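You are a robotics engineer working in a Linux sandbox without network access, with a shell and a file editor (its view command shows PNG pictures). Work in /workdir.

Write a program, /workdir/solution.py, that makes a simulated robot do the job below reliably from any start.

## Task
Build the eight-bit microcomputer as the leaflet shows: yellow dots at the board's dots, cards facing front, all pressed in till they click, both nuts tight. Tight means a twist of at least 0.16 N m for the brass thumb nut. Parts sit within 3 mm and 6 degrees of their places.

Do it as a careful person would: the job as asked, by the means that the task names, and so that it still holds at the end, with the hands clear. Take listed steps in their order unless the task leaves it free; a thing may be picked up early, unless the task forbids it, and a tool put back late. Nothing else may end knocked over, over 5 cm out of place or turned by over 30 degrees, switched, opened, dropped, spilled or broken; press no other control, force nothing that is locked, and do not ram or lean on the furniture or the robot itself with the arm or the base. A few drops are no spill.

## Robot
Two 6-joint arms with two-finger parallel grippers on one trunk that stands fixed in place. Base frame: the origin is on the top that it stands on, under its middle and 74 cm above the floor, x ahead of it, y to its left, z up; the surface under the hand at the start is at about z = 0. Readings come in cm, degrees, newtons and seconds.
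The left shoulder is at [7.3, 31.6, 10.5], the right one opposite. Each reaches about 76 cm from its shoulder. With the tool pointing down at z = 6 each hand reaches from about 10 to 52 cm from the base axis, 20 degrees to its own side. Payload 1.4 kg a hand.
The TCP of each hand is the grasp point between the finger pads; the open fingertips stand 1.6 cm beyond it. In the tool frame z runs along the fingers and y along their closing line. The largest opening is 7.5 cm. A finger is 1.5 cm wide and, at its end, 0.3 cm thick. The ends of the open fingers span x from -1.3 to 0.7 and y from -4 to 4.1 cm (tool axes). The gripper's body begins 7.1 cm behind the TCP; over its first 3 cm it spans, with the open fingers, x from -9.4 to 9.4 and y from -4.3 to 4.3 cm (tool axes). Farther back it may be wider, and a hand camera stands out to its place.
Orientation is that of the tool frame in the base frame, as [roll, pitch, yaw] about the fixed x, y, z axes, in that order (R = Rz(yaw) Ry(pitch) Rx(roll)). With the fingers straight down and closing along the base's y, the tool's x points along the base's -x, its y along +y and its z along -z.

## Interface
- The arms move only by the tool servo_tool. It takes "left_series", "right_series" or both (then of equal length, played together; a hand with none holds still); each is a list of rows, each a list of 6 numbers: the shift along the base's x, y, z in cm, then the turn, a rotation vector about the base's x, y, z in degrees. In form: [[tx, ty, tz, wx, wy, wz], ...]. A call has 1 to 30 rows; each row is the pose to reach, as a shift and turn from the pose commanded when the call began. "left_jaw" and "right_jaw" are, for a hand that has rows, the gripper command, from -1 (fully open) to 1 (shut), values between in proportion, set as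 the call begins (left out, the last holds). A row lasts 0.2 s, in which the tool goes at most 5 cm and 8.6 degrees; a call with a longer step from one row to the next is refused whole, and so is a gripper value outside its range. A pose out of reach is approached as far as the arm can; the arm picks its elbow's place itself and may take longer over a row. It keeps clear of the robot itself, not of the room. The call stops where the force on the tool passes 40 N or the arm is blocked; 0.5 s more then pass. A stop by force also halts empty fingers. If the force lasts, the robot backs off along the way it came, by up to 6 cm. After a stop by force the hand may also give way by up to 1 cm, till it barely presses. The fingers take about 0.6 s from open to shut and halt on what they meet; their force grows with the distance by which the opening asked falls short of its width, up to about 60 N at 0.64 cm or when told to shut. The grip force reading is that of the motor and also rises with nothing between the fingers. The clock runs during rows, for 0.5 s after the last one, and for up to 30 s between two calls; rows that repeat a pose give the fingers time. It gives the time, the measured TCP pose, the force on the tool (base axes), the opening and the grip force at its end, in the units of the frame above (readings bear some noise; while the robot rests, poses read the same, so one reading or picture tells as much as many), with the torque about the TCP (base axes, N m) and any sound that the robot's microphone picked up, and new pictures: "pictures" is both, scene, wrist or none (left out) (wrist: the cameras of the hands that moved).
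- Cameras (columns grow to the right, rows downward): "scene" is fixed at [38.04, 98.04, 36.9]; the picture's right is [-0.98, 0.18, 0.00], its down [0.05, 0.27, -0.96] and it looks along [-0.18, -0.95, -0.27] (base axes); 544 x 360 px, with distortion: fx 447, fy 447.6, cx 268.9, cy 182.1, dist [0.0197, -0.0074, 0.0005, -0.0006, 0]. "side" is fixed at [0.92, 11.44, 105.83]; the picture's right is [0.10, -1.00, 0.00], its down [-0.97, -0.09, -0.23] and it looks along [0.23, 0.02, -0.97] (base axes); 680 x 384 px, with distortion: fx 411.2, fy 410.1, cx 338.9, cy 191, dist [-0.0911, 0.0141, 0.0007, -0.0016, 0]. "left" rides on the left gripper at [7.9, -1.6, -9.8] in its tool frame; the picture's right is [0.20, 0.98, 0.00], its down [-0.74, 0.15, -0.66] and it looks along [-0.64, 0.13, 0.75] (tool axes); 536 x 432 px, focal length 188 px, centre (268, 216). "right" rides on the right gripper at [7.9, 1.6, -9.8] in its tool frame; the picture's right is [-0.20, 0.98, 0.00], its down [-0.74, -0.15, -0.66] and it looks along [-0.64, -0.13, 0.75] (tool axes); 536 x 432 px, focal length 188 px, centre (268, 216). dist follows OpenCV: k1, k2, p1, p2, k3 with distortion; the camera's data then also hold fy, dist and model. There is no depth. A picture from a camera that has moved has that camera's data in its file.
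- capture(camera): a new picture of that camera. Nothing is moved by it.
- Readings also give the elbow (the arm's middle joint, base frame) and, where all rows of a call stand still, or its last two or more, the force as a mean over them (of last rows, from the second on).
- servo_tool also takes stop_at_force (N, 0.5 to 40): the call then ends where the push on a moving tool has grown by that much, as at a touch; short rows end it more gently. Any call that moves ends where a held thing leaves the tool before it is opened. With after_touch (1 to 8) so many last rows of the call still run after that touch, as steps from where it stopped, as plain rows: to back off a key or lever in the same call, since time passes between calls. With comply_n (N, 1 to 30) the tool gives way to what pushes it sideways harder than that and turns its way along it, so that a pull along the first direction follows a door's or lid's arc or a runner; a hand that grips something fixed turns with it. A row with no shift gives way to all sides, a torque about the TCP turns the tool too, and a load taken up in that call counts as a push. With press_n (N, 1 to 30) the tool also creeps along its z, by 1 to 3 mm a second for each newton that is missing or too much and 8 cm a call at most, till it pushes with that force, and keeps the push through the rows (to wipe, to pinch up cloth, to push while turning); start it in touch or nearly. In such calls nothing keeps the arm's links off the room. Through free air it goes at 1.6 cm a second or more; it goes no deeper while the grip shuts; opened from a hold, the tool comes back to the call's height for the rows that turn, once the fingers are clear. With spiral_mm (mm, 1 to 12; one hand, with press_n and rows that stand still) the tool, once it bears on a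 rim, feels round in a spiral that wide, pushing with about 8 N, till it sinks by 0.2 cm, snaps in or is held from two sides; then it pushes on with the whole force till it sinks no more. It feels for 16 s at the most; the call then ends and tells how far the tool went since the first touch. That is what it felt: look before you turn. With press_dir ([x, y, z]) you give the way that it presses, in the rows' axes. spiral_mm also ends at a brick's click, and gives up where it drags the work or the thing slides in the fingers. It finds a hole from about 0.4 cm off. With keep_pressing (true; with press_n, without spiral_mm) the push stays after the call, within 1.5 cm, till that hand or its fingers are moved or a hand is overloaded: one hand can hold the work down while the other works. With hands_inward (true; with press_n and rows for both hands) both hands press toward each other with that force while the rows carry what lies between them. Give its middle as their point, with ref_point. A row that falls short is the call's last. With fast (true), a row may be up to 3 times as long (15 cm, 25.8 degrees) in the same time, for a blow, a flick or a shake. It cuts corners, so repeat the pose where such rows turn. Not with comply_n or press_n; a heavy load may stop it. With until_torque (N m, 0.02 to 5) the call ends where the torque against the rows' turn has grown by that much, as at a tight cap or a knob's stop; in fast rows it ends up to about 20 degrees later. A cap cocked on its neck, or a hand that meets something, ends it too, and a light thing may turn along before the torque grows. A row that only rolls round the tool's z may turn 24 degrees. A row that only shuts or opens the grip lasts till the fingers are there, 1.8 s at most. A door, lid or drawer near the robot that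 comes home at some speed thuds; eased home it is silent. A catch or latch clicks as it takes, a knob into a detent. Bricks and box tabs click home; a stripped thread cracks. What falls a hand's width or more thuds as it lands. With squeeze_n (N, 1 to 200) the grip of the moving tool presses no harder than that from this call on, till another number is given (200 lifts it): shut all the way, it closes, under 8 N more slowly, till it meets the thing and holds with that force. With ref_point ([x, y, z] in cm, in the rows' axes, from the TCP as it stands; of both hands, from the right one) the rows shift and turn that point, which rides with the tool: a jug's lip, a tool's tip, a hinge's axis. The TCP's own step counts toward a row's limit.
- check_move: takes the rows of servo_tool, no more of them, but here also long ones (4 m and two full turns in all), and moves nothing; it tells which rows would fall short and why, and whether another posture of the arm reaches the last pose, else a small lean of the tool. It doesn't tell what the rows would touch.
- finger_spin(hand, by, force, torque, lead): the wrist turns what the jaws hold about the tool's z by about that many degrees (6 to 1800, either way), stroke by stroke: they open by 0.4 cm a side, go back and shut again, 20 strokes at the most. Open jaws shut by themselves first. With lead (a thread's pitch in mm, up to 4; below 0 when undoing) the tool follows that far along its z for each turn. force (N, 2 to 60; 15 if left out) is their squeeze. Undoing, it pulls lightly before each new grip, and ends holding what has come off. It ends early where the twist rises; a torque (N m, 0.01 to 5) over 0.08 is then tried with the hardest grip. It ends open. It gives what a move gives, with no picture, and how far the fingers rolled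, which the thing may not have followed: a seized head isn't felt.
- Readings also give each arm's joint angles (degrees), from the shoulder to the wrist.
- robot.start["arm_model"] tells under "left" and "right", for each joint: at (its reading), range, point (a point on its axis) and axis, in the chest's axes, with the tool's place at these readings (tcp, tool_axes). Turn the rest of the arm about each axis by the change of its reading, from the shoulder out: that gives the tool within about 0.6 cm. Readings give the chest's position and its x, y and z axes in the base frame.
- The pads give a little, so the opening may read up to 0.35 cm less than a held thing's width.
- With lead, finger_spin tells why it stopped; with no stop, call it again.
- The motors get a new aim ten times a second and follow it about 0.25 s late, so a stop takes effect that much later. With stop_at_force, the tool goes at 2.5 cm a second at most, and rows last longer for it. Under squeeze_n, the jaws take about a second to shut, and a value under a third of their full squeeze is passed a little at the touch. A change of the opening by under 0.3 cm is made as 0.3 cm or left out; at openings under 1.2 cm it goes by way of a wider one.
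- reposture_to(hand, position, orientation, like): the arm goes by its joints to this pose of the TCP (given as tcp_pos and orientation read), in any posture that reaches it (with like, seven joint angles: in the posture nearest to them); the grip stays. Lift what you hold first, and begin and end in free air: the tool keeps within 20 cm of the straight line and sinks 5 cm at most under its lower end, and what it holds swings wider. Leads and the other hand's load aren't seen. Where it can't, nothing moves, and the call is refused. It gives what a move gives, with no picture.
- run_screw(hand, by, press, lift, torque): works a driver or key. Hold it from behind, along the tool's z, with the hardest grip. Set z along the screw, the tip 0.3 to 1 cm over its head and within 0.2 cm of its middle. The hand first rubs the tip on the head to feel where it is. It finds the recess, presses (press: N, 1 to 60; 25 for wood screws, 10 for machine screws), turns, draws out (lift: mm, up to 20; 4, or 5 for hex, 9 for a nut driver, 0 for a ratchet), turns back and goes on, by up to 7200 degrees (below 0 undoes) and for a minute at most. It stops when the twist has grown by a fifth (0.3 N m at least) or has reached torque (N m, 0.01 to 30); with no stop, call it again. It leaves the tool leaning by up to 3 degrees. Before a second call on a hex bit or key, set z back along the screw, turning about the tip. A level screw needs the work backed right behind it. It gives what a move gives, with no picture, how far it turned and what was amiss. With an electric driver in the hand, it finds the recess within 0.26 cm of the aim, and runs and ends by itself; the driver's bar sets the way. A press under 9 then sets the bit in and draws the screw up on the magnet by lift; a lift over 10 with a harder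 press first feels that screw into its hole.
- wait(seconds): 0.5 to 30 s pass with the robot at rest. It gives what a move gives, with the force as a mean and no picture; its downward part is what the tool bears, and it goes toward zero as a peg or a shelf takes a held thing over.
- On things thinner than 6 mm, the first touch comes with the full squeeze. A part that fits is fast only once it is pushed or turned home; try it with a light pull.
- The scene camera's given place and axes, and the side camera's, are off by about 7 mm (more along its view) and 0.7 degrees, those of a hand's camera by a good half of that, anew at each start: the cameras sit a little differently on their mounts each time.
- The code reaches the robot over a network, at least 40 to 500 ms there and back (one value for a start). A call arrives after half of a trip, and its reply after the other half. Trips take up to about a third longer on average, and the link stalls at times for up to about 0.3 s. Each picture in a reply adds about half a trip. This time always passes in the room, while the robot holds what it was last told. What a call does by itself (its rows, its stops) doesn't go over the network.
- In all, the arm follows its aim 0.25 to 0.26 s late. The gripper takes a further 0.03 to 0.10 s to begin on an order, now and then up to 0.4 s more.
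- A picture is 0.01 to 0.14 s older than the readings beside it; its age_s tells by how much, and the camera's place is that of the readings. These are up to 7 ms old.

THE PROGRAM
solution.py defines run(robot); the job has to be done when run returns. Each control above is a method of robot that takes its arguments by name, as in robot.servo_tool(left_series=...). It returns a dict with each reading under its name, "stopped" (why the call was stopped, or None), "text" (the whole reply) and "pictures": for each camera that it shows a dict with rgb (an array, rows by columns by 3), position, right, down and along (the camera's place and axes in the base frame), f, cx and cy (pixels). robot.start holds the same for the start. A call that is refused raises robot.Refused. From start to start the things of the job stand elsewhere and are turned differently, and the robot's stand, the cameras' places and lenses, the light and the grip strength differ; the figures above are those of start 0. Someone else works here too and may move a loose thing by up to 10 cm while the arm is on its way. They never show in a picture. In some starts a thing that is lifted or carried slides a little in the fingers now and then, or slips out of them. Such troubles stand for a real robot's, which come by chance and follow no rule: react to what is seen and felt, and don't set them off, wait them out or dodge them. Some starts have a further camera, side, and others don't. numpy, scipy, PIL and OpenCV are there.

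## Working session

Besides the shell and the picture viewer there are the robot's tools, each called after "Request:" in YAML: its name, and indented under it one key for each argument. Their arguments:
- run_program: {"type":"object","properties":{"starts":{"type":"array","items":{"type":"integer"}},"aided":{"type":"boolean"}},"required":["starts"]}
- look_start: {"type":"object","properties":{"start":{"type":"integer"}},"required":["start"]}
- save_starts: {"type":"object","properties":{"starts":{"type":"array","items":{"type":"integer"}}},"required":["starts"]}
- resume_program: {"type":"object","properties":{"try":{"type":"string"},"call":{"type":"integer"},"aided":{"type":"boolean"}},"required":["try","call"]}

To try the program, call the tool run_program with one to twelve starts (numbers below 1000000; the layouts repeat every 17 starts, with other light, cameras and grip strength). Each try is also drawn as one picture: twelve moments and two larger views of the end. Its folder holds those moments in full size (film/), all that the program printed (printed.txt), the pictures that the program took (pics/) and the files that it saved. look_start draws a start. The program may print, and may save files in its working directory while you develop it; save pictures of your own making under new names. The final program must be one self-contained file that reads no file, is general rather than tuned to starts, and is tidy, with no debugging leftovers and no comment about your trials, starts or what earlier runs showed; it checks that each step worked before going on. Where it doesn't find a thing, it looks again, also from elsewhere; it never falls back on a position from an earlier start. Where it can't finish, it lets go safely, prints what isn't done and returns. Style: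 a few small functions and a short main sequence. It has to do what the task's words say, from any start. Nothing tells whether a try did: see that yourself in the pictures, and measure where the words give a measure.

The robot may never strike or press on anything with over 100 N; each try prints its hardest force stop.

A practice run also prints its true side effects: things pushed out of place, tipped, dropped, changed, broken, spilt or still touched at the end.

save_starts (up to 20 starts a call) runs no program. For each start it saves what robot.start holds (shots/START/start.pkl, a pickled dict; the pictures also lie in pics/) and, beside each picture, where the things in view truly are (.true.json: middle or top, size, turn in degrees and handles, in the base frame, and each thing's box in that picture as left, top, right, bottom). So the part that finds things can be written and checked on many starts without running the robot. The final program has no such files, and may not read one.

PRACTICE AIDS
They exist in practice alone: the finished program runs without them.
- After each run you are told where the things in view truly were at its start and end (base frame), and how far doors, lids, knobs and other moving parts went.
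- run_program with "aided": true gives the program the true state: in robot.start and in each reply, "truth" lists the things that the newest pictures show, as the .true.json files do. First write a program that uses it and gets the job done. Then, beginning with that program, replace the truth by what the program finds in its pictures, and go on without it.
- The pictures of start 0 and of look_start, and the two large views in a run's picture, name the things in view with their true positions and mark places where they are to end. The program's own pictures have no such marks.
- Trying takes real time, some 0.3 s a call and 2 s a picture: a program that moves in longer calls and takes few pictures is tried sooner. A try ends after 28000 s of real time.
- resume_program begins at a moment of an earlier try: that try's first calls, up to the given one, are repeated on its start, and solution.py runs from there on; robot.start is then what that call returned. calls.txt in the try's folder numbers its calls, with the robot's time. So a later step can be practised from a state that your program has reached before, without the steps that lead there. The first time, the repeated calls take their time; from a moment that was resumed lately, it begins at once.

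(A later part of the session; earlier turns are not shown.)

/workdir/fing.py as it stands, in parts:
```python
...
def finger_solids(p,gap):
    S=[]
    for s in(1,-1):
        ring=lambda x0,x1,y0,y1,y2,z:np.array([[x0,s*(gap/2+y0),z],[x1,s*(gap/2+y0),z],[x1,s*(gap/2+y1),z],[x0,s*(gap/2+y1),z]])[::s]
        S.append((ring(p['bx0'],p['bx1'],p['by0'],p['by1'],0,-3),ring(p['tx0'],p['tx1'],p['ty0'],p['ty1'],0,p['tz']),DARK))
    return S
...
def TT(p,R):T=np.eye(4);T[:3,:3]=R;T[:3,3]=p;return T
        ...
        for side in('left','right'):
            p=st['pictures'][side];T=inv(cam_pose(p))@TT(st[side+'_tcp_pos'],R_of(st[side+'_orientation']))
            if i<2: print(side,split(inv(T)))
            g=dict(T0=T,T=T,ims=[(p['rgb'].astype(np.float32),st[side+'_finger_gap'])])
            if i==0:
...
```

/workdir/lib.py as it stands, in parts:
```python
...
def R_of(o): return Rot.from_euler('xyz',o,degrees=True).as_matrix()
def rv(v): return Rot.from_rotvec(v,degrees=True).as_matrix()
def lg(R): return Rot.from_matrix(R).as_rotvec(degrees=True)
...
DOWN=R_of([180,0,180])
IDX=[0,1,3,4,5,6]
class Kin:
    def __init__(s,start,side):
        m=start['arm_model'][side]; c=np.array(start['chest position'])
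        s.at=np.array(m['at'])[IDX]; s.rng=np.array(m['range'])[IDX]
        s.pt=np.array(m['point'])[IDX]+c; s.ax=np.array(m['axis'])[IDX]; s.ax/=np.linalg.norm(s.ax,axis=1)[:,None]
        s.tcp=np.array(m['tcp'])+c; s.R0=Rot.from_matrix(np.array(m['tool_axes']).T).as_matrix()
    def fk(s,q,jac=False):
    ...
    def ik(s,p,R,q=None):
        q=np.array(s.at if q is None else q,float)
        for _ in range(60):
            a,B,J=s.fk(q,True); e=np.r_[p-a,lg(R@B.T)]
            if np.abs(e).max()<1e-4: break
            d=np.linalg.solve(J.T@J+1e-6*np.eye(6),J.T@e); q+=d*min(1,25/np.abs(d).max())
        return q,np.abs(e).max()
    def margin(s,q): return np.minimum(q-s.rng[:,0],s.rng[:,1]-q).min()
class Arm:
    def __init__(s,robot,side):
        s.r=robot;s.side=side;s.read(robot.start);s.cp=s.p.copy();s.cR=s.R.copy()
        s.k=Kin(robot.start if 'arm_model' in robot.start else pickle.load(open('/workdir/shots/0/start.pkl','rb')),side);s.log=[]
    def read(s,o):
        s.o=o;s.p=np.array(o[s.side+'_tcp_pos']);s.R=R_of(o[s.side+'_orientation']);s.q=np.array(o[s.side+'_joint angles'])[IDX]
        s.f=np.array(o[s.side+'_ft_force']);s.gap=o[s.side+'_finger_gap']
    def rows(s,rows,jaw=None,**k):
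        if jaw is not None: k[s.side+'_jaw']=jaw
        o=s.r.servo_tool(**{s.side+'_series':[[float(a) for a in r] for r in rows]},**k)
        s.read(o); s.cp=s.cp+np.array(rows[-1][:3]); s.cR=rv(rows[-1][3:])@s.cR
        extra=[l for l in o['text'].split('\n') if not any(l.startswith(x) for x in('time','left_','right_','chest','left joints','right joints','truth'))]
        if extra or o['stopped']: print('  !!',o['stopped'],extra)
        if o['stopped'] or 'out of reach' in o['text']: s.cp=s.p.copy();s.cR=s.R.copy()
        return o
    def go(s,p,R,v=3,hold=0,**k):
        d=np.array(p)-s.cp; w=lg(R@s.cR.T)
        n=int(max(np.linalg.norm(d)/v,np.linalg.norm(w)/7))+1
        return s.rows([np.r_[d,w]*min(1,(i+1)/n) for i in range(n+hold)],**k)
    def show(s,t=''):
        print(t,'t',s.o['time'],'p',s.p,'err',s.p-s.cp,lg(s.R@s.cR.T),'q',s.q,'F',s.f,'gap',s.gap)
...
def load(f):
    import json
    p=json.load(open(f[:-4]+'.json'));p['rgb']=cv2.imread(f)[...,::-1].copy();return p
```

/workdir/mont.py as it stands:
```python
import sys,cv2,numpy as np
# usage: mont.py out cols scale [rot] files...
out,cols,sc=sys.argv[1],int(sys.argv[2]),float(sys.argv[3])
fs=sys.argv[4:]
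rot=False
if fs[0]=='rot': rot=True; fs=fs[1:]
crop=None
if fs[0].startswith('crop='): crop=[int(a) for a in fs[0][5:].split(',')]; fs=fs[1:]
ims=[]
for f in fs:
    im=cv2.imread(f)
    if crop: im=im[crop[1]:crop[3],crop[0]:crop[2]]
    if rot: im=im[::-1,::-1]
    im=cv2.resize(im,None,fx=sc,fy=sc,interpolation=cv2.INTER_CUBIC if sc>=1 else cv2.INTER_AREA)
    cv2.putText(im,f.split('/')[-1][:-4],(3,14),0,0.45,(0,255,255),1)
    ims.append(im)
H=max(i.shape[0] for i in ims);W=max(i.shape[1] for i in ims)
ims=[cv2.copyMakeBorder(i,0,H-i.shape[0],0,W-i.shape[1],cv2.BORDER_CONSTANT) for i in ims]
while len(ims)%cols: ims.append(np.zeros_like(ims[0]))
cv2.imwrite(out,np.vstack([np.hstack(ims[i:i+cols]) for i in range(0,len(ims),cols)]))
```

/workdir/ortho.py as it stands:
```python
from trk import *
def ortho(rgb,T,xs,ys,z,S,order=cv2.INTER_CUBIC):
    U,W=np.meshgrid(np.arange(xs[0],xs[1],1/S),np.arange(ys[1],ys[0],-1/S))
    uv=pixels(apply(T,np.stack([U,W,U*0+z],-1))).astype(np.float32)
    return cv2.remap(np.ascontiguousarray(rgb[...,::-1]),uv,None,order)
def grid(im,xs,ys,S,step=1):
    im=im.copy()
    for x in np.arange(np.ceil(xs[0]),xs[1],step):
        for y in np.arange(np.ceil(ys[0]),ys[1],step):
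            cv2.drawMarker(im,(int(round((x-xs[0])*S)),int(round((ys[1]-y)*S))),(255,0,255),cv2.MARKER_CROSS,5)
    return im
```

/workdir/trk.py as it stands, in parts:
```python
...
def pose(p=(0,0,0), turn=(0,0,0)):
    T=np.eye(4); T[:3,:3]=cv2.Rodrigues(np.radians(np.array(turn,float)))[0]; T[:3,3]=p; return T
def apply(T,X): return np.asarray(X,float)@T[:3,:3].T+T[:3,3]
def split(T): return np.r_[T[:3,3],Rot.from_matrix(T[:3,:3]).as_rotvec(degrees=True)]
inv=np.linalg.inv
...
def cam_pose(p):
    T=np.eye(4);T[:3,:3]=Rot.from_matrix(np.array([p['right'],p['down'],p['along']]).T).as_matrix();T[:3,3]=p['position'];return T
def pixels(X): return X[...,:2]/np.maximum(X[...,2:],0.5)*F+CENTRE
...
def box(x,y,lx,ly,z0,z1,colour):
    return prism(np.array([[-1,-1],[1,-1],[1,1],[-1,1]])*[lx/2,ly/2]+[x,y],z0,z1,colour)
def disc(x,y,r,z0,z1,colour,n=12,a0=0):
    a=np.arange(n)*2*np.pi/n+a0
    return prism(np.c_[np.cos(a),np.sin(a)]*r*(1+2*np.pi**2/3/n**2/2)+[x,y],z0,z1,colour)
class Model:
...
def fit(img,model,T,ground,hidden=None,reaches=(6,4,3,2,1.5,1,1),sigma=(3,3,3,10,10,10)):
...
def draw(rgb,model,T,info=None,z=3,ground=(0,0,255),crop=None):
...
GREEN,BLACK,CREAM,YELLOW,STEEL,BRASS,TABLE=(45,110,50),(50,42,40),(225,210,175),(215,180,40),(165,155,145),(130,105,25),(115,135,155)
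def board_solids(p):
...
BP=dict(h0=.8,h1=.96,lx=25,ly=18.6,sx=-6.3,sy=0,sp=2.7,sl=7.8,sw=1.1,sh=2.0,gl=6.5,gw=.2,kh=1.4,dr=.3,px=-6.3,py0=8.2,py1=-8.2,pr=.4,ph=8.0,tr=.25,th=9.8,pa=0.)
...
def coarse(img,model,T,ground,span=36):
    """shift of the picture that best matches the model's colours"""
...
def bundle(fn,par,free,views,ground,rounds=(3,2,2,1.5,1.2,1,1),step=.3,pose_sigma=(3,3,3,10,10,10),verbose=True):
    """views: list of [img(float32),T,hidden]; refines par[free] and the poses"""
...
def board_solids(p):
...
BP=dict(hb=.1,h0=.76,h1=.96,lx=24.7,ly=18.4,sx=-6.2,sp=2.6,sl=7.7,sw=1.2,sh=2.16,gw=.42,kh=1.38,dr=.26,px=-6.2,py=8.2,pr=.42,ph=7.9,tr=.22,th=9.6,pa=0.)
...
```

View /workdir/v/a.png

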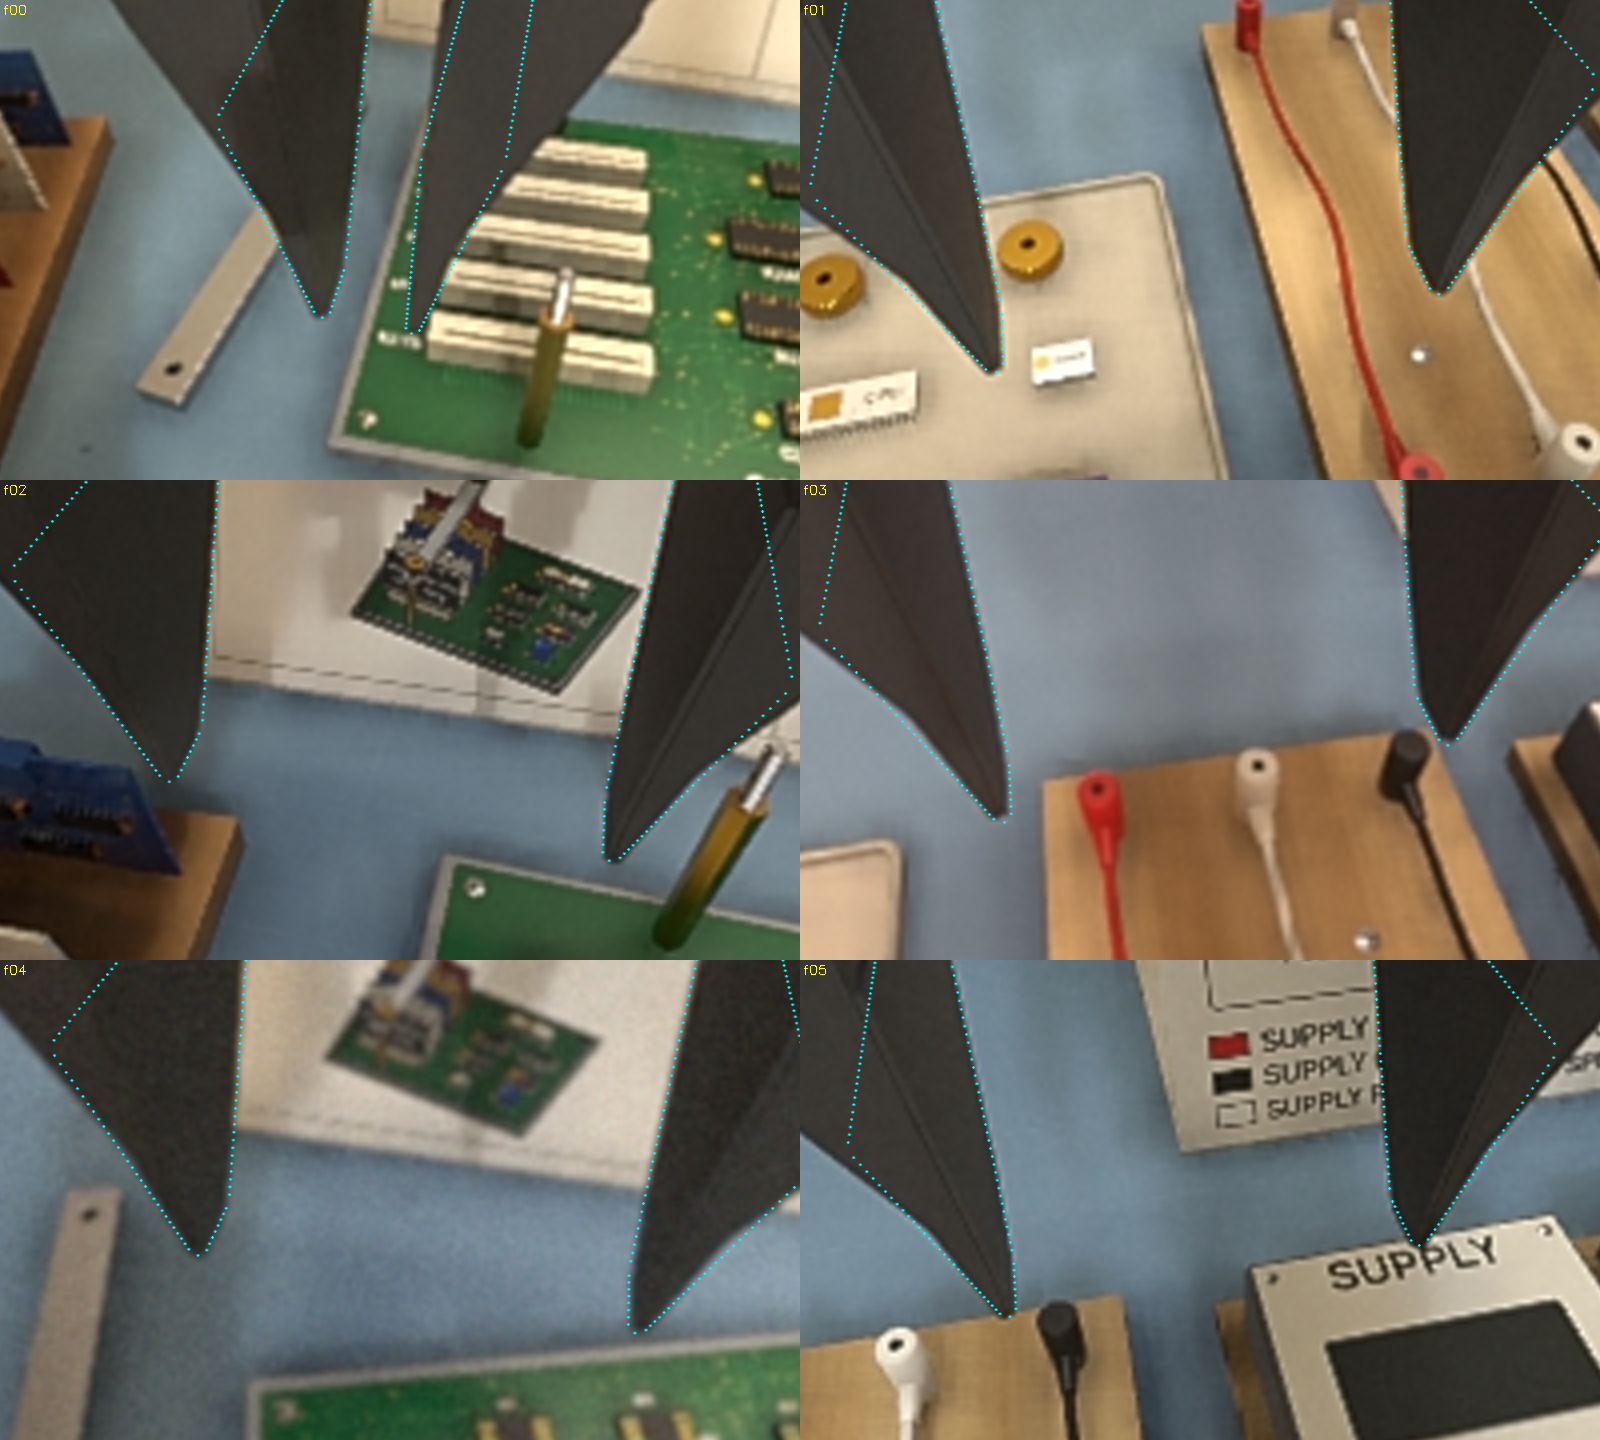

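```bash
cd /workdir
cat > an2.py <<'EOF'
from lib import *
from trk import *
from fing import TT
from scipy.optimize import least_squares
L=pickle.load(open('sweep.pkl','rb'));st=pickle.load(open('shots/0/start.pkl','rb'));K=Kin(st,'left')
L=L[0:84:14]+L[84:]
L4=pickle.load(open('runs/004_start0/left_log.pkl','rb'));M=Model(board_solids(BP));B=pose([38.1,14.7,0],[0,0,-89])
for l in L4[2:]:
    p=l['pic'];img=p['rgb'].astype(np.float32);T=pose([-.9,-.8,-.5],[-3.9,1.2,-.8]);T=inv(T)@inv(cam_pose(p))@B
    T=coarse(img,M,T,TABLE);T,info=fit(img,M,T,TABLE,reaches=(8,6,4,4,3,3,2,2,1.5,1,1))
    if info['q']>.4 and len(info['i'])>1200: L.append(dict(l,T=T))
X0=pose([7.9,-1.6,-9.8],[-34.37,-27.97,74.67])
for l in L: l['qr']=K.ik(l['p'],l['R'],l['q'])[0]
def res(x,flex):
    out=[]
    for l in L:
        q=l['qr'];p,R,J=K.fk(q,True);h=p+R@[-4.4,0,-13]
        lever=(J[2]+np.cross(J[3:].T,h-p)[:,2]*np.pi/180)*180/np.pi/30
        dq=x[:6]+flex*x[15:21]*-lever
        T=TT(*K.fk(q+dq))@X0@pose(x[6:9],x[9:12])
        E=inv(pose([38.1+x[12],14.7+x[13],0],[0,0,-89+x[14]])@inv(l['T'])@inv(X0))@T@inv(X0)
        out.append(split(E))
    return np.array(out)
for flex in(0,1):
    f=lambda x:np.r_[(res(x,flex)/[.1,.1,.1,.2,.2,.2]).ravel(),x[:6]/3,x[6:9]/.25,x[9:12]/.25,x[12:14]/.05,x[14]/.3,x[15:]/2]
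    s=least_squares(f,np.zeros(21));r=res(s.x,flex);print(len(L),s.x,'\n',r.std(0),np.abs(r).max(0))
EOF
python3 an2.py
```

```text
34 [ 1.4  -0.8   1.21 -3.02  2.19  1.87 -0.47  0.03 -0.23 -0.34 -0.43 -0.25  0.59 -0.24 -0.83  0.    0.    0.    0.    0.    0.  ] 
 [0.26 0.13 0.2  0.29 0.66 0.54] [0.83 0.33 0.61 0.7  2.65 1.96]
34 [ 1.46 -2.34  2.03 -2.44  2.21  2.06 -0.47 -0.18  0.02 -0.37 -0.46 -0.28  0.47 -0.19 -0.7   0.    0.98 -1.28  5.87 -1.24 -0.  ] 
 [0.24 0.15 0.13 0.27 0.7  0.53] [0.8  0.36 0.49 0.63 2.66 1.99]
```

```bash
cd /workdir; cat > tray.py <<'EOF'
from lib import *
from trk import *
from ortho import *
TRAYC=(190,170,140)
NAMES=['cpu','ram','ram2','rom','timer','clock','relay','nut','nut2']
COL=dict(cpu=(225,210,185),ram=(45,38,35),rom=(120,110,105),timer=(115,55,120),clock=(165,155,145),relay=(45,85,170),nut=(175,125,25))
def moved(S,T): return [(apply(T,a),apply(T,b),c) for a,b,c in S]
def part_solids(n,p):
    n=n.rstrip('2');g=lambda k:p[n+'_'+k]
    if n=='nut': return [disc(0,0,g('r'),g('b'),1.3,COL[n],16),disc(0,0,g('h'),1.3,1.31,(30,20,10),8)]
    S=[box(0,0,g('l'),g('w'),g('b'),g('t'),COL[n]),disc(g('dx'),0,g('dr'),g('t'),g('t')+.01,(225,185,50),10)]
    if n in('cpu','timer'): S.append(box(g('gx'),0,g('gl'),g('gw'),g('t'),g('t')+.03,(180,130,40)))
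    return S
TP=dict(tx=16.5,ty=26.,th=1.0,rw=.3,nut_r=1.2,nut_b=.6,nut_h=.27)
for n,l,w,b,t in(('cpu',5.2,1.45,.4,.8),('ram',3.7,1.45,.4,.8),('rom',3.7,1.45,.4,.8),('timer',3.2,1.45,.4,.8),('clock',2.,1.3,.4,.9),('relay',2.,1.5,.4,1.9)):
    TP.update({n+'_l':l,n+'_w':w,n+'_b':b,n+'_t':t,n+'_dx':-l/2+.45,n+'_dr':.27})
TP.update(cpu_gx=-.2,cpu_gl=1.,cpu_gw=1.,timer_gx=-.15,timer_gl=1.,timer_gw=1.)
TB=pose([24.5,-13.2,0],[0,0,-89])
for n,xy in zip(NAMES,[(29.2,-10),(24.4,-9.8),(19.8,-17.1),(14.8,-10),(24.6,-17),(29.4,-17.4),(15,-17.2),(34,-9.3),(34.2,-16.5)]):
    x,y,_=apply(inv(TB),[*xy,0]);TP.update({n+'_x':x,n+'_y':y})
def tray_solids(p,rim=True):
    S=[]
    for n in NAMES: S+=moved(part_solids(n,p),pose([p[n+'_x'],p[n+'_y'],.4]))
    if rim:
        S+=[box(p['cx'],p['cy'],p['tx'],p['ty'],0,p['th'],(200,180,150))]
    return S
if __name__=='__main__':
    L=pickle.load(open('runs/004_start0/right_log.pkl','rb'));M=Model(tray_solids(TP,False),.15);views=[]
    for l in L:
        p=l['pic'];img=p['rgb'].astype(np.float32);T=inv(cam_pose(p))@TB
        T=coarse(img,M,T,TRAYC);T,info=fit(img,M,T,TRAYC,reaches=(8,8,6,6,4,4,3,3,2,2));print(round(info['q'],2),split(inv(cam_pose(p))@TB@inv(T)))
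        if info['q']>.25: views.append([img,T,None])
    free=[k for k in TP if '_' in k and k not in('nut_x','nut_y','relay_x','relay_y','ram_t')]
    par=bundle(lambda p:tray_solids(p,False),TP,free,views,TRAYC,rounds=(3,3,2,2,1.5,1.5,1,1,1),step=.15,verbose=False)
    print({k:round(float(v),2) for k,v in par.items()});pickle.dump((par,views),open('tray_ba.pkl','wb'))
    M=Model(tray_solids(par,False),.15)
    for n,k in enumerate((1,3,4,len(views)-2)):
        T,info=fit(views[k][0],M,views[k][1],TRAYC,reaches=(1.5,1.5));cv2.imwrite(f'v/f{n:02d}.png',draw(views[k][0].astype(np.uint8),M,T,info,z=3,crop=(90,0,400,200)))
    cv2.imwrite('v/b.png',np.hstack([grid(ortho(views[k][0].astype(np.uint8),views[k][1],(-11,11),(-15,15),.8,20),(-11,11),(-15,15),20) for k in(0,3,len(views)-1)]))
EOF
python3 tray.py;  python3 mont.py v/a.png 2 .9 v/f0[0-3].png
```

```text
0.61 [-0.41  0.75  0.84  2.06  1.08 -0.03]
0.52 [-0.18  0.58  0.56  1.63  0.91 -0.5 ]
0.55 [-0.23  0.51  0.72  1.13  0.37 -0.53]
0.52 [-0.15  0.52  0.79  1.12 -0.18 -0.87]
0.55 [-0.59  0.26  0.84  1.69  0.79 -1.41]
0.57 [-0.48  0.09  1.09  0.65 -0.08 -2.43]
0.45 [-0.1   0.04  0.39  0.29  1.11  0.39]
0.46 [-0.31 -0.08  0.54  0.16  1.48  0.77]
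{'tx': 16.5, 'ty': 26.0, 'th': 1.0, 'rw': 0.3, 'nut_r': 1.16, 'nut_b': 0.49, 'nut_h': 0.24, 'cpu_l': 5.22, 'cpu_w': 1.45, 'cpu_b': 0.37, 'cpu_t': 0.8, 'cpu_dx': -2.27, 'cpu_dr': 0.2, 'ram_l': 3.7, 'ram_w': 1.41, 'ram_b': 0.43, 'ram_t': 0.8, 'ram_dx': -1.52, 'ram_dr': 0.26, 'rom_l': 3.75, 'rom_w': 1.42, 'rom_b': 0.55, 'rom_t': 0.79, 'rom_dx': -1.52, 'rom_dr': 0.25, 'timer_l': 3.17, 'timer_w': 1.43, 'timer_b': 0.35, 'timer_t': 0.81, 'timer_dx': -1.27, 'timer_dr': 0.25, 'clock_l': 1.98, 'clock_w': 1.26, 'clock_b': 0.07, 'clock_t': 0.92, 'clock_dx': -0.68, 'clock_dr': 0.22, 'relay_l': 1.98, 'relay_w': 1.49, 'relay_b': 0.36, 'relay_t': 1.88, 'relay_dx': -0.68, 'relay_dr': 0.25, 'cpu_gx': -0.2, 'cpu_gl': 0.97, 'cpu_gw': 0.93, 'timer_gx': -0.2, 'timer_gl': 0.99, 'timer_gw': 0.96, 'cpu_x': -3.09, 'cpu_y': 4.77, 'ram_x': -3.46, 'ram_y': -0.04, 'ram2_x': 3.78, 'ram2_y': -4.78, 'rom_x': -3.39, 'rom_y': -9.64, 'timer_x': 3.75, 'timer_y': 0.02, 'clock_x': 4.31, 'clock_y': 4.81, 'relay_x': 3.83, 'relay_y': -9.57, 'nut_x': -3.73, 'nut_y': 9.57, 'nut2_x': 3.49, 'nut2_y': 9.61}
```

View /workdir/v/a.png

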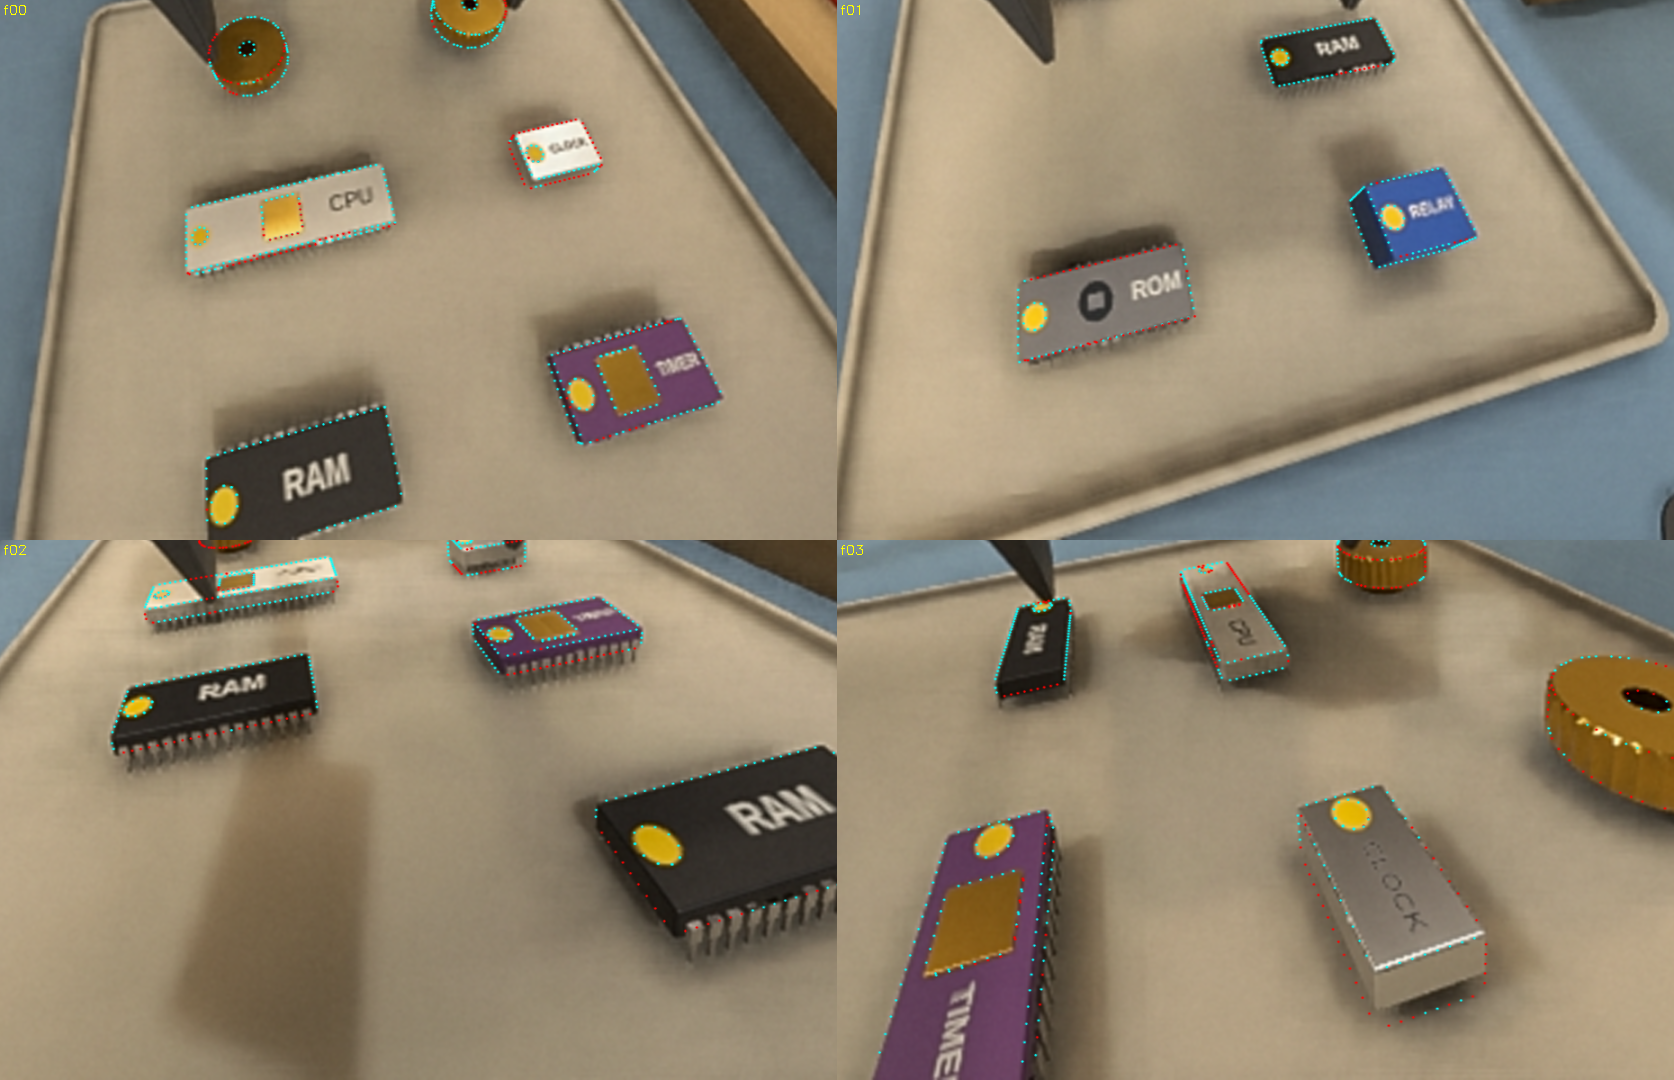

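View /workdir/v/b.png

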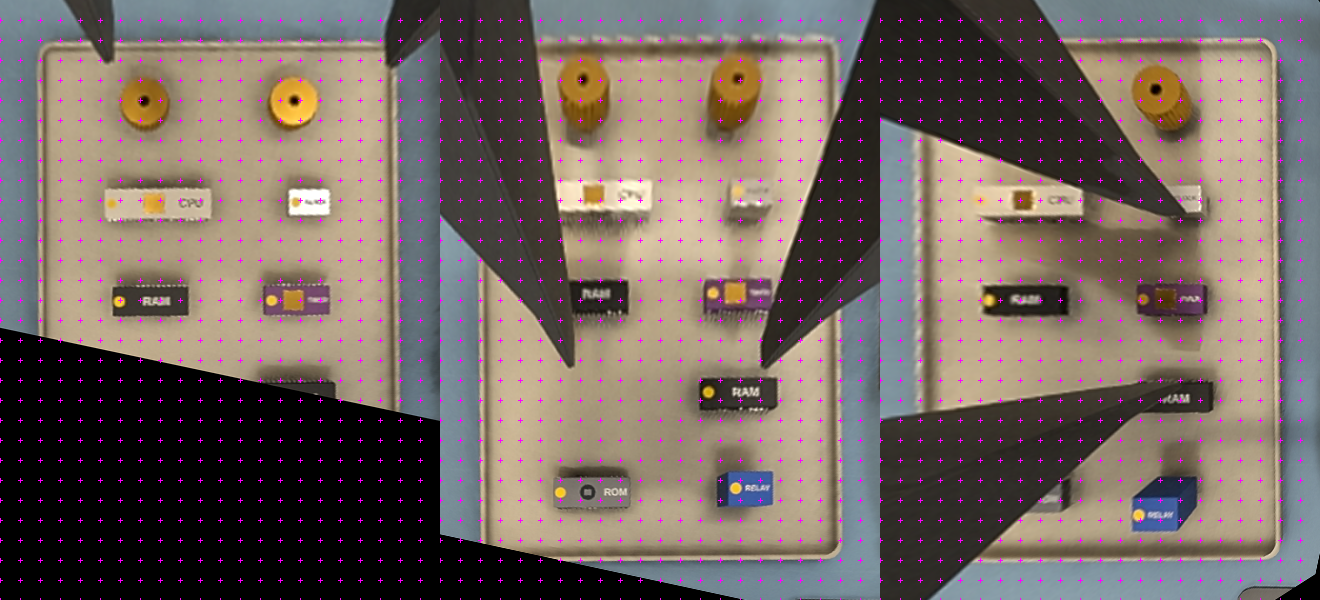

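```bash
cd /workdir
cat > solution.py <<'EOF'
import sys; sys.path.insert(0,'/workdir')
from lib import *
def run(robot):
    A=Arm(robot,'right');K=A.k;out=[]
    p=np.array([32,-5,7.]);R=Rz(30)@DOWN
    o=robot.reposture_to(hand='right',position=[32,-12,12.],orientation=[180,0,210]);A.read(o);A.cp=np.array([32,-12,12.]);A.cR=R;A.show()
    A.go(p,R)
    q0,_=K.ik(p,R,A.q)
    def play(qs,tag):
        rows=[]
        for q in qs:
            a,B=K.fk(q);rows.append(np.r_[a-A.cp,lg(B@A.cR.T)])
        A.rows(rows);out.append((tag,np.array(qs[-1]),K.ik(A.p,A.R,A.q)[0],A.f,A.o['time']))
    D=np.array([.45,1.4,.9,.75,.75,.75])
    for j in range(6):
        e=np.eye(6)[j]
        play([q0-e*(2*D[j]+1)]*2,'x');play([q0+e*.0]*2,'x')
        for k in range(20): play([q0+e*.12*(k+1)],('slow',j))
        play([q0]*2,'x')
    rng=np.random.default_rng(0);s=np.array([1,1,-1,1,1,1])
    for name,n in(('app2',2),('app5',5)):
      for k in range(12):
        t=q0+rng.uniform(-.4,.4,6);back=t-s*(2*D+1)
        play([back,back]+[back+(t-back)*(i+1)/n for i in range(n)]+[t],name)
    for k in range(12):
        t=q0+rng.uniform(-.4,.4,6)
        play([t+s*D*a*(-1)**i for i,a in enumerate(np.repeat(np.linspace(2.5,.9,14),1))]+[t],'dither')
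    for k in range(12):
        t=q0+rng.uniform(-.4,.4,6)
        play([t+s*D*a*(-1)**(i//2) for i,a in enumerate(np.repeat(np.linspace(1.8,.9,12),2))]+[t],'dither2')
    pickle.dump(out,open('out.pkl','wb'))
EOF
```

```text
(no output)
```

Request:
run_program:
  starts: [1]

```text
start 1: the program ran to its end; ended at 311 s after 188 calls; force stops 0; side effects: none; picture: runs/007_start1/film.png
truly, at the start (base frame, cm): green main board middle [28.7, 2.4, 4.9], turned -93.0 degrees; hold-down bar middle [49.0, 20.5, 0.5], turned -5.0 degrees; white processor chip middle [42.6, -18.8, 0.8], turned -90.0 degrees; black memory chip middle [33.0, -25.5, 0.8], turned -90.0 degrees; black memory chip middle [37.8, -18.4, 0.8], turned -90.0 degrees; grey window chip middle [28.2, -18.3, 0.8], turned -90.0 degrees; purple timer chip middle [37.8, -25.6, 0.8], turned -90.0 degrees; silver clock module middle [42.6, -26.2, 0.9], turned -90.0 degrees; blue relay middle [28.2, -25.5, 1.3], turned -90.0 degrees; red circuit card middle [27.6, 37.0, 3.9], turned -102.0 degrees; yellow circuit card middle [19.3, 38.8, 3.9], turned -102.0 degrees; blue circuit card middle [35.8, 35.2, 3.9], turned -102.0 degrees; white circuit card middle [31.7, 36.1, 3.9], turned -102.0 degrees; black circuit card middle [23.4, 37.9, 3.9], turned -102.0 degrees; brass thumb nut middle [47.4, -25.4, 1.1], turned -90.0 degrees; brass thumb nut middle [47.4, -18.2, 1.1], turned -90.0 degrees
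truly, at the end (base frame, cm): green main board middle [28.7, 2.4, 4.9], turned -93.0 degrees; hold-down bar middle [49.0, 20.5, 0.5], turned -5.0 degrees; white processor chip middle [42.6, -18.8, 0.8], turned -90.0 degrees; black memory chip middle [33.0, -25.5, 0.8], turned -90.0 degrees; black memory chip middle [37.8, -18.4, 0.8], turned -90.0 degrees; grey window chip middle [28.2, -18.3, 0.8], turned -90.0 degrees; purple timer chip middle [37.8, -25.6, 0.8], turned -90.0 degrees; silver clock module middle [42.6, -26.2, 0.9], turned -90.0 degrees; blue relay middle [28.2, -25.5, 1.3], turned -90.0 degrees; red circuit card middle [27.6, 37.0, 3.9], turned -102.0 degrees; yellow circuit card middle [19.3, 38.8, 3.9], turned -102.0 degrees; blue circuit card middle [35.8, 35.2, 3.9], turned -102.0 degrees; white circuit card middle [31.7, 36.1, 3.9], turned -102.0 degrees; black circuit card middle [23.4, 37.9, 3.9], turned -102.0 degrees; brass thumb nut middle [47.4, -25.4, 1.1], turned -90.0 degrees; brass thumb nut middle [47.4, -18.2, 1.1], turned -90.0 degrees
 t 1.3 p [ 32.03 -11.89  11.81] err [ 0.03  0.11 -0.19] [-0.07  1.12  0.8 ] q [34.  20.6 82.  78.4 89.4  3.2] F [4.5 3.  2.1] gap 7.49
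```

```bash
cd /workdir; python3 - <<'EOF'
from lib import *
out=pickle.load(open('runs/007_start1/out.pkl','rb'));K=Kin(pickle.load(open('shots/1/start.pkl','rb')),'right')
for j in range(6):
    o=[x for x in out if x[0]==('slow',j)]
    print(j,'lag',np.array([x[1][j]-x[2][j] for x in o]));print('  step',np.diff([x[2][j] for x in o]))
for n in('app2','app5','dither','dither2'):
    o=[x for x in out if x[0]==n][1:];e=np.array([x[1]-x[2] for x in o]);P=np.array([K.fk(x[2])[0]-K.fk(x[1])[0] for x in o])
    print(n,e.mean(0),e.std(0),P.mean(0),P.std(0))
EOF
```

```text
0 lag [0.44 0.53 0.48 0.44 0.37 0.39 0.42 0.49 0.59 0.6  0.68 0.75 0.43 0.43 0.57 0.54 0.63 0.63 0.54 0.62]
  step [ 0.03  0.17  0.16  0.18  0.1   0.09  0.05  0.02  0.11  0.04  0.05  0.44  0.12 -0.02  0.14  0.03  0.12  0.21  0.04]
1 lag [0.7  0.82 0.94 1.04 1.14 1.18 1.27 1.37 1.48 1.27 1.31 1.3  1.39 1.51 1.54 1.23 1.34 1.44 1.54 1.13]
  step [-0.   -0.    0.02  0.02  0.08  0.03  0.02  0.    0.33  0.08  0.13  0.02  0.    0.09  0.44  0.01  0.02  0.02  0.54]
2 lag [ 0.21  0.28 -0.   -0.16 -0.01  0.22  0.18  0.26  0.31  0.22  0.34  0.14  0.12  0.17  0.06  0.04  0.16  0.2   0.25  0.04]
  step [ 0.05  0.4   0.28 -0.04 -0.11  0.16  0.05  0.06  0.21  0.    0.33  0.13  0.07  0.24  0.14 -0.01  0.08  0.07  0.33]
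3 lag [0.4  0.48 0.7  0.8  0.36 0.32 0.53 0.66 0.26 0.45 0.55 0.38 0.39 0.48 0.72 0.23 0.3  0.4  0.61 0.48]
  step [ 0.05 -0.1   0.01  0.56  0.16 -0.09 -0.01  0.52 -0.07  0.02  0.29  0.12  0.03 -0.13  0.61  0.05  0.02 -0.1   0.25]
4 lag [0.7  0.62 0.72 0.82 0.84 0.96 0.45 0.47 0.59 0.71 0.83 0.86 0.86 0.76 0.78 0.69 0.71 0.61 0.73 0.64]
  step [ 0.19  0.02  0.02  0.1  -0.    0.63  0.1  -0.    0.    0.    0.1   0.12  0.22  0.1   0.22  0.1   0.22  0.    0.22]
5 lag [0.93 0.77 0.83 0.88 0.61 0.62 0.74 0.87 0.73 0.84 0.8  0.94 0.8  0.84 0.86 0.63 0.64 0.76 0.89 0.67]
  step [ 0.28  0.06  0.07  0.39  0.12  0.   -0.01  0.26  0.01  0.16 -0.02  0.26  0.09  0.09  0.36  0.11  0.   -0.01  0.34]
app2 [ 0.61  1.52 -1.54  0.65  0.58  0.84] [0.11 0.19 0.26 0.19 0.07 0.12] [-0.07 -0.44  0.3 ] [0.06 0.07 0.05]
app5 [ 0.63  1.36 -1.29  0.5   0.55  0.85] [0.08 0.15 0.19 0.15 0.11 0.07] [-0.03 -0.43  0.31] [0.05 0.02 0.04]
dither [ 0.13 -0.25 -0.25 -0.07 -0.08  0.07] [0.13 0.2  0.25 0.12 0.08 0.05] [-0.05 -0.19 -0.23] [0.09 0.08 0.11]
dither2 [ 0.23  0.02 -0.23 -0.14  0.08  0.22] [0.06 0.13 0.22 0.11 0.03 0.07] [-0.03 -0.21 -0.06] [0.05 0.07 0.04]
```

```bash
cd /workdir
cat > xp.py <<'EOF'
from lib import *
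from trk import *
from fing import finger_solids,TT
from tray import part_solids,moved,TRAYC,NAMES,tray_solids,TP
FPAR=dict(bx0=-4.5,bx1=.61,by0=.18,by1=1.31,tx0=-.56,tx1=.71,ty0=-.02,ty1=.2,tz=1.48)
TPAR=pickle.load(open('/workdir/tray_ba.pkl','rb'))[0];TPAR.update(clock_b=.4,rom_b=.4,timer_b=.4,cpu_b=.4,ram_b=.4,relay_b=.4)
MOUNT=dict(left=pose([7.9,-1.6,-9.8],[-34.37,-27.97,74.67]),right=pose([7.9,1.6,-9.8],[-29.58,-36.22,96.78]))
BOARD=Model(board_solids(BP))
DB=np.array([.48,1.35,.85,.7,.65,.8]);CEN=np.array([.1,0,-.5,-.15,0,0])
TD=TT([0,0,0],DOWN)
LOG=open('log.txt','w')
def say(*a): print(*a,file=LOG,flush=True)
class Hand:
    def __init__(s,robot,side):
        s.r=robot;s.side=side;s.k=Kin(robot.start if 'arm_model' in robot.start else pickle.load(open('/workdir/shots/0/start.pkl','rb')),side)
        s.X=MOUNT[side];s.read(robot.start);s.qc=s.q.copy();s.E=np.eye(4);s.held=None;s.n=0
    def __getstate__(s): return {k:v for k,v in s.__dict__.items() if k not in('r','o','img')}
    def read(s,o):
        s.o=o;s.T=TT(o[s.side+'_tcp_pos'],R_of(o[s.side+'_orientation']));s.q=s.k.ik(s.T[:3,3],s.T[:3,:3],np.array(o[s.side+'_joint angles'])[IDX])[0]
        s.f=np.array(o[s.side+'_ft_force']);s.gap=o[s.side+'_finger_gap']
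        extra=[l for l in o['text'].split('\n') if not any(l.startswith(x) for x in('time','left_','right_','chest','left joints','right joints','truth'))]
        if extra or o['stopped']: say('  !!',o['stopped'],extra)
        s.extra=extra
    def fk(s,q): return TT(*s.k.fk(q))
    def ik(s,T,q=None): return s.k.ik(T[:3,3],T[:3,:3],s.q if q is None else q)[0]
    def sync(s,T=None):
        T=s.T if T is None else T
        s.read(s.r.reposture_to(hand=s.side,position=[float(a) for a in T[:3,3]],orientation=[float(a) for a in Rot.from_matrix(T[:3,:3]).as_euler('xyz',degrees=True)]));s.qc=s.ik(T)
    def play(s,qs,jaw=None,**k):
        for i in range(0,len(qs),30):
            C=s.fk(s.qc);rows=[]
            for q in qs[i:i+30]:
                T=s.fk(q);rows.append([float(a) for a in np.r_[T[:3,3]-C[:3,3],lg(T[:3,:3]@C[:3,:3].T)]])
            if jaw is not None:k[s.side+'_jaw']=float(jaw)
            s.read(s.r.servo_tool(**{s.side+'_series':rows},**k));s.qc=np.array(q)
    def go(s,T,v=3,**k):
        A=s.T;d=T[:3,3]-A[:3,3];w=lg(T[:3,:3]@A[:3,:3].T);n=int(max(np.linalg.norm(d)/v,np.linalg.norm(w)/5))+2
        qs=[s.q]
        for i in range(n): qs.append(s.ik(TT(A[:3,3]+d*(i+1)/n,rv(w*(i+1)/n)@A[:3,:3]),qs[-1]))
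        qs=np.array(qs)
        if s.k.margin(qs[-1])<0: say('out of range',qs[-1])
        lead=np.clip((qs[-1]-s.q)/.1,-1,1)*DB+CEN;l0=s.qc-s.q
        s.play([q+(lead if i else (lead+l0)/2) for i,q in enumerate(qs[1:])]+[qs[-1]+lead],**k)
    def settle(s,T,tol=.05,ztol=.08,tries=10):
        qt=s.ik(T);up=s.ik(pose([0,0,1])@T)-qt;sg=-np.sign(up+1e-9);sg[[0,4,5]]=1;bias=np.zeros(6);m=0
        for i in range(tries):
            e=s.T[:3,3]-T[:3,3];r=lg(s.T[:3,:3]@T[:3,:3].T)
            if np.linalg.norm(e[:2])<tol and abs(e[2])<ztol and np.linalg.norm(r)<.8: break
            if i: m+=1;bias+=(qt-s.q)/min(m,2)
            t=qt+CEN+sg*DB+bias;back=t-sg*(2*DB+.7)+up*.3
            s.play([back,back]+[back+(t-back)*(j+1)/4 for j in range(4)]+[t])
        say('settled',i,e,r)
    def grip(s,gap,**k): s.play([s.qc]*5,jaw=1-gap/3.75,**k)
    def relax(s): s.play([s.q+CEN])
    def snap(s):
        s.img=s.r.capture(camera=s.side)['pictures'][s.side]['rgb'].astype(np.float32);return s.img
    def mask(s,extra=()):
        m=np.zeros((432,536),np.uint8);m[262:]=1
        for a,b,c in moved(finger_solids({**FPAR,'bx1':.7,'by1':1.8},s.gap)+list(extra),inv(s.X)):
            cv2.fillConvexPoly(m,cv2.convexHull(pixels(np.vstack([a,b])).round().astype(np.int32)),1)
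        return cv2.dilate(m,np.ones((5,5),np.uint8))
    def calib(s):
        img=s.snap();M=Model(finger_solids(FPAR,s.gap),.15)
        T,info=fit(img,M,inv(s.X),(130,130,130),reaches=(8,8,6,4,3,2,1.5,1,1),sigma=(.2,.2,.2,.05,.05,.05));say('mount',split(inv(s.X)@inv(T)),info['q']);s.X=inv(T)
    def find(s,M,guess,ground,first=False,extra=(),snap=True,sigma=(3,3,3,10,10,10),tag=None):
        img=s.snap() if snap else s.img;T=inv(s.T@s.X)@guess
        if first:T=coarse(img,M,T,ground)
        T,info=fit(img,M,T,ground,s.mask(extra),reaches=(8,6,4,4,3,3,2,2,1.5,1,1) if first else (4,3,2,2,1.5,1,1),sigma=sigma)
        W=s.T@s.X@T;say('find q %.2f n %d'%(info['q'],len(info['i'])),split(inv(guess)@W))
        if tag: cv2.imwrite(tag+'.png',draw(img.astype(np.uint8),M,T,info,z=4,crop=(190,110,350,230)))
        return W
    def inhand(s,M,ground=(60,100,60),sigma=(.3,.3,.15,3,3,3),tag=None):
        T,info=fit(s.img,M,inv(s.X)@s.held,ground,s.mask(),reaches=(3,2,2,1.5,1,1),sigma=sigma)
        say('inhand q %.2f n %d'%(info['q'],len(info['i'])),split(inv(s.held)@s.X@T));s.held=s.X@T
        if tag: cv2.imwrite(tag+'.png',draw(s.img.astype(np.uint8),M,T,info,z=4,crop=(190,110,350,230)))
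EOF
cat > solution.py <<'EOF'
import sys; sys.path.insert(0,'/workdir')
from xp import *
def run(robot):
    H=Hand(robot,'right');H.sync(pose([37,-22,11])@TD);H.calib()
    TM=Model(tray_solids(TPAR,False),.15);tray=pose([37.8,-21.85,0],[0,0,-90]);B=pose([28.7,2.4,0],[0,0,-93])
    tray=H.find(TM,tray,TRAYC,True)
    n='ram';P=pose([TPAR[n+'_x'],TPAR[n+'_y'],.4]);S=part_solids(n,TPAR);PM=Model(S,.12)
    G=pose([0,0,.42+1.48],[0,0,90])@TD@pose([-.07,0,0])
    H.go(pose([0,0,2.5])@tray@P@G,jaw=1-5/3.75);tray=H.find(TM,tray,TRAYC,True)
    H.settle(pose([0,0,.8])@tray@P@G,.1,.1);tray=H.find(TM,tray,TRAYC,tag='a0')
    H.settle(tray@P@G,.08,.05);H.relax();tray=H.find(TM,tray,TRAYC,tag='a1');say('before',split(inv(tray@P@G)@H.T))
    H.grip(0,squeeze_n=30);say('gap',H.gap,H.o['right_finger_force']);H.held=inv(H.T)@tray@P;H.snap();H.inhand(PM,TRAYC,tag='a2')
    H.go(pose([0,0,3])@H.T);H.snap();H.inhand(PM,TRAYC,tag='a3')
    goal=pose([8.8,2.2,1.38])
    H.go(pose([0,0,4])@B@goal@inv(H.held));B=H.find(BOARD,B,TABLE,True,moved(S,H.held));H.inhand(PM,tag='a4')
    H.go(pose([0,0,1.5])@B@goal@inv(H.held));B=H.find(BOARD,B,TABLE,False,moved(S,H.held))
    H.settle(pose([0,0,.4])@B@goal@inv(H.held));B=H.find(BOARD,B,TABLE,False,moved(S,H.held),tag='a5');H.inhand(PM,tag='a6')
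    say('rel',split(inv(B@goal)@H.T@H.held))
    pickle.dump((H,B),open('state.pkl','wb'));say('call',robot._n)
    H.settle(pose([0,0,.3])@B@goal@inv(H.held),.03);say('rel',split(inv(B@goal)@H.T@H.held))
    d=H.ik(pose([0,0,-.15])@H.T)-H.q
    for i in range(16):
        H.play([H.qc+d]*3);B=H.find(BOARD,B,TABLE,False,moved(S,H.held));H.inhand(PM,tag='b%02d'%i)
        say(i,'rel',split(inv(B@goal)@H.T@H.held),H.f)
EOF
```

```text
(no output)
```

Request:
run_program:
  starts: [1]

```text
start 1: the program ran to its end; ended at 98 s after 72 calls; force stops 0; side effects: eb board is still touched; eb ram2 is still touched; picture: runs/008_start1/film.png
truly, at the start (base frame, cm): green main board middle [28.7, 2.4, 4.9], turned -93.0 degrees; hold-down bar middle [49.0, 20.5, 0.5], turned -5.0 degrees; white processor chip middle [42.6, -18.8, 0.8], turned -90.0 degrees; black memory chip middle [33.0, -25.5, 0.8], turned -90.0 degrees; black memory chip middle [37.8, -18.4, 0.8], turned -90.0 degrees; grey window chip middle [28.2, -18.3, 0.8], turned -90.0 degrees; purple timer chip middle [37.8, -25.6, 0.8], turned -90.0 degrees; silver clock module middle [42.6, -26.2, 0.9], turned -90.0 degrees; blue relay middle [28.2, -25.5, 1.3], turned -90.0 degrees; red circuit card middle [27.6, 37.0, 3.9], turned -102.0 degrees; yellow circuit card middle [19.3, 38.8, 3.9], turned -102.0 degrees; blue circuit card middle [35.8, 35.2, 3.9], turned -102.0 degrees; white circuit card middle [31.7, 36.1, 3.9], turned -102.0 degrees; black circuit card middle [23.4, 37.9, 3.9], turned -102.0 degrees; brass thumb nut middle [47.4, -25.4, 1.1], turned -90.0 degrees; brass thumb nut middle [47.4, -18.2, 1.1], turned -90.0 degrees
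truly, at the end (base frame, cm): green main board middle [28.7, 2.4, 4.9], turned -93.0 degrees; hold-down bar middle [49.0, 20.5, 0.5], turned -5.0 degrees; white processor chip middle [42.6, -18.8, 0.8], turned -90.0 degrees; black memory chip middle [33.0, -25.5, 0.8], turned -90.0 degrees; black memory chip middle [30.5, -6.5, 2.0], turned -93.0 degrees; grey window chip middle [28.2, -18.3, 0.8], turned -90.0 degrees; purple timer chip middle [37.8, -25.6, 0.8], turned -90.0 degrees; silver clock module middle [42.6, -26.2, 0.9], turned -90.0 degrees; blue relay middle [28.2, -25.5, 1.3], turned -90.0 degrees; red circuit card middle [27.6, 37.0, 3.9], turned -102.0 degrees; yellow circuit card middle [19.3, 38.8, 3.9], turned -102.0 degrees; blue circuit card middle [35.8, 35.2, 3.9], turned -102.0 degrees; white circuit card middle [31.7, 36.1, 3.9], turned -102.0 degrees; black circuit card middle [23.4, 37.9, 3.9], turned -102.0 degrees; brass thumb nut middle [47.4, -25.4, 1.1], turned -90.0 degrees; brass thumb nut middle [47.4, -18.2, 1.1], turned -90.0 degrees
```

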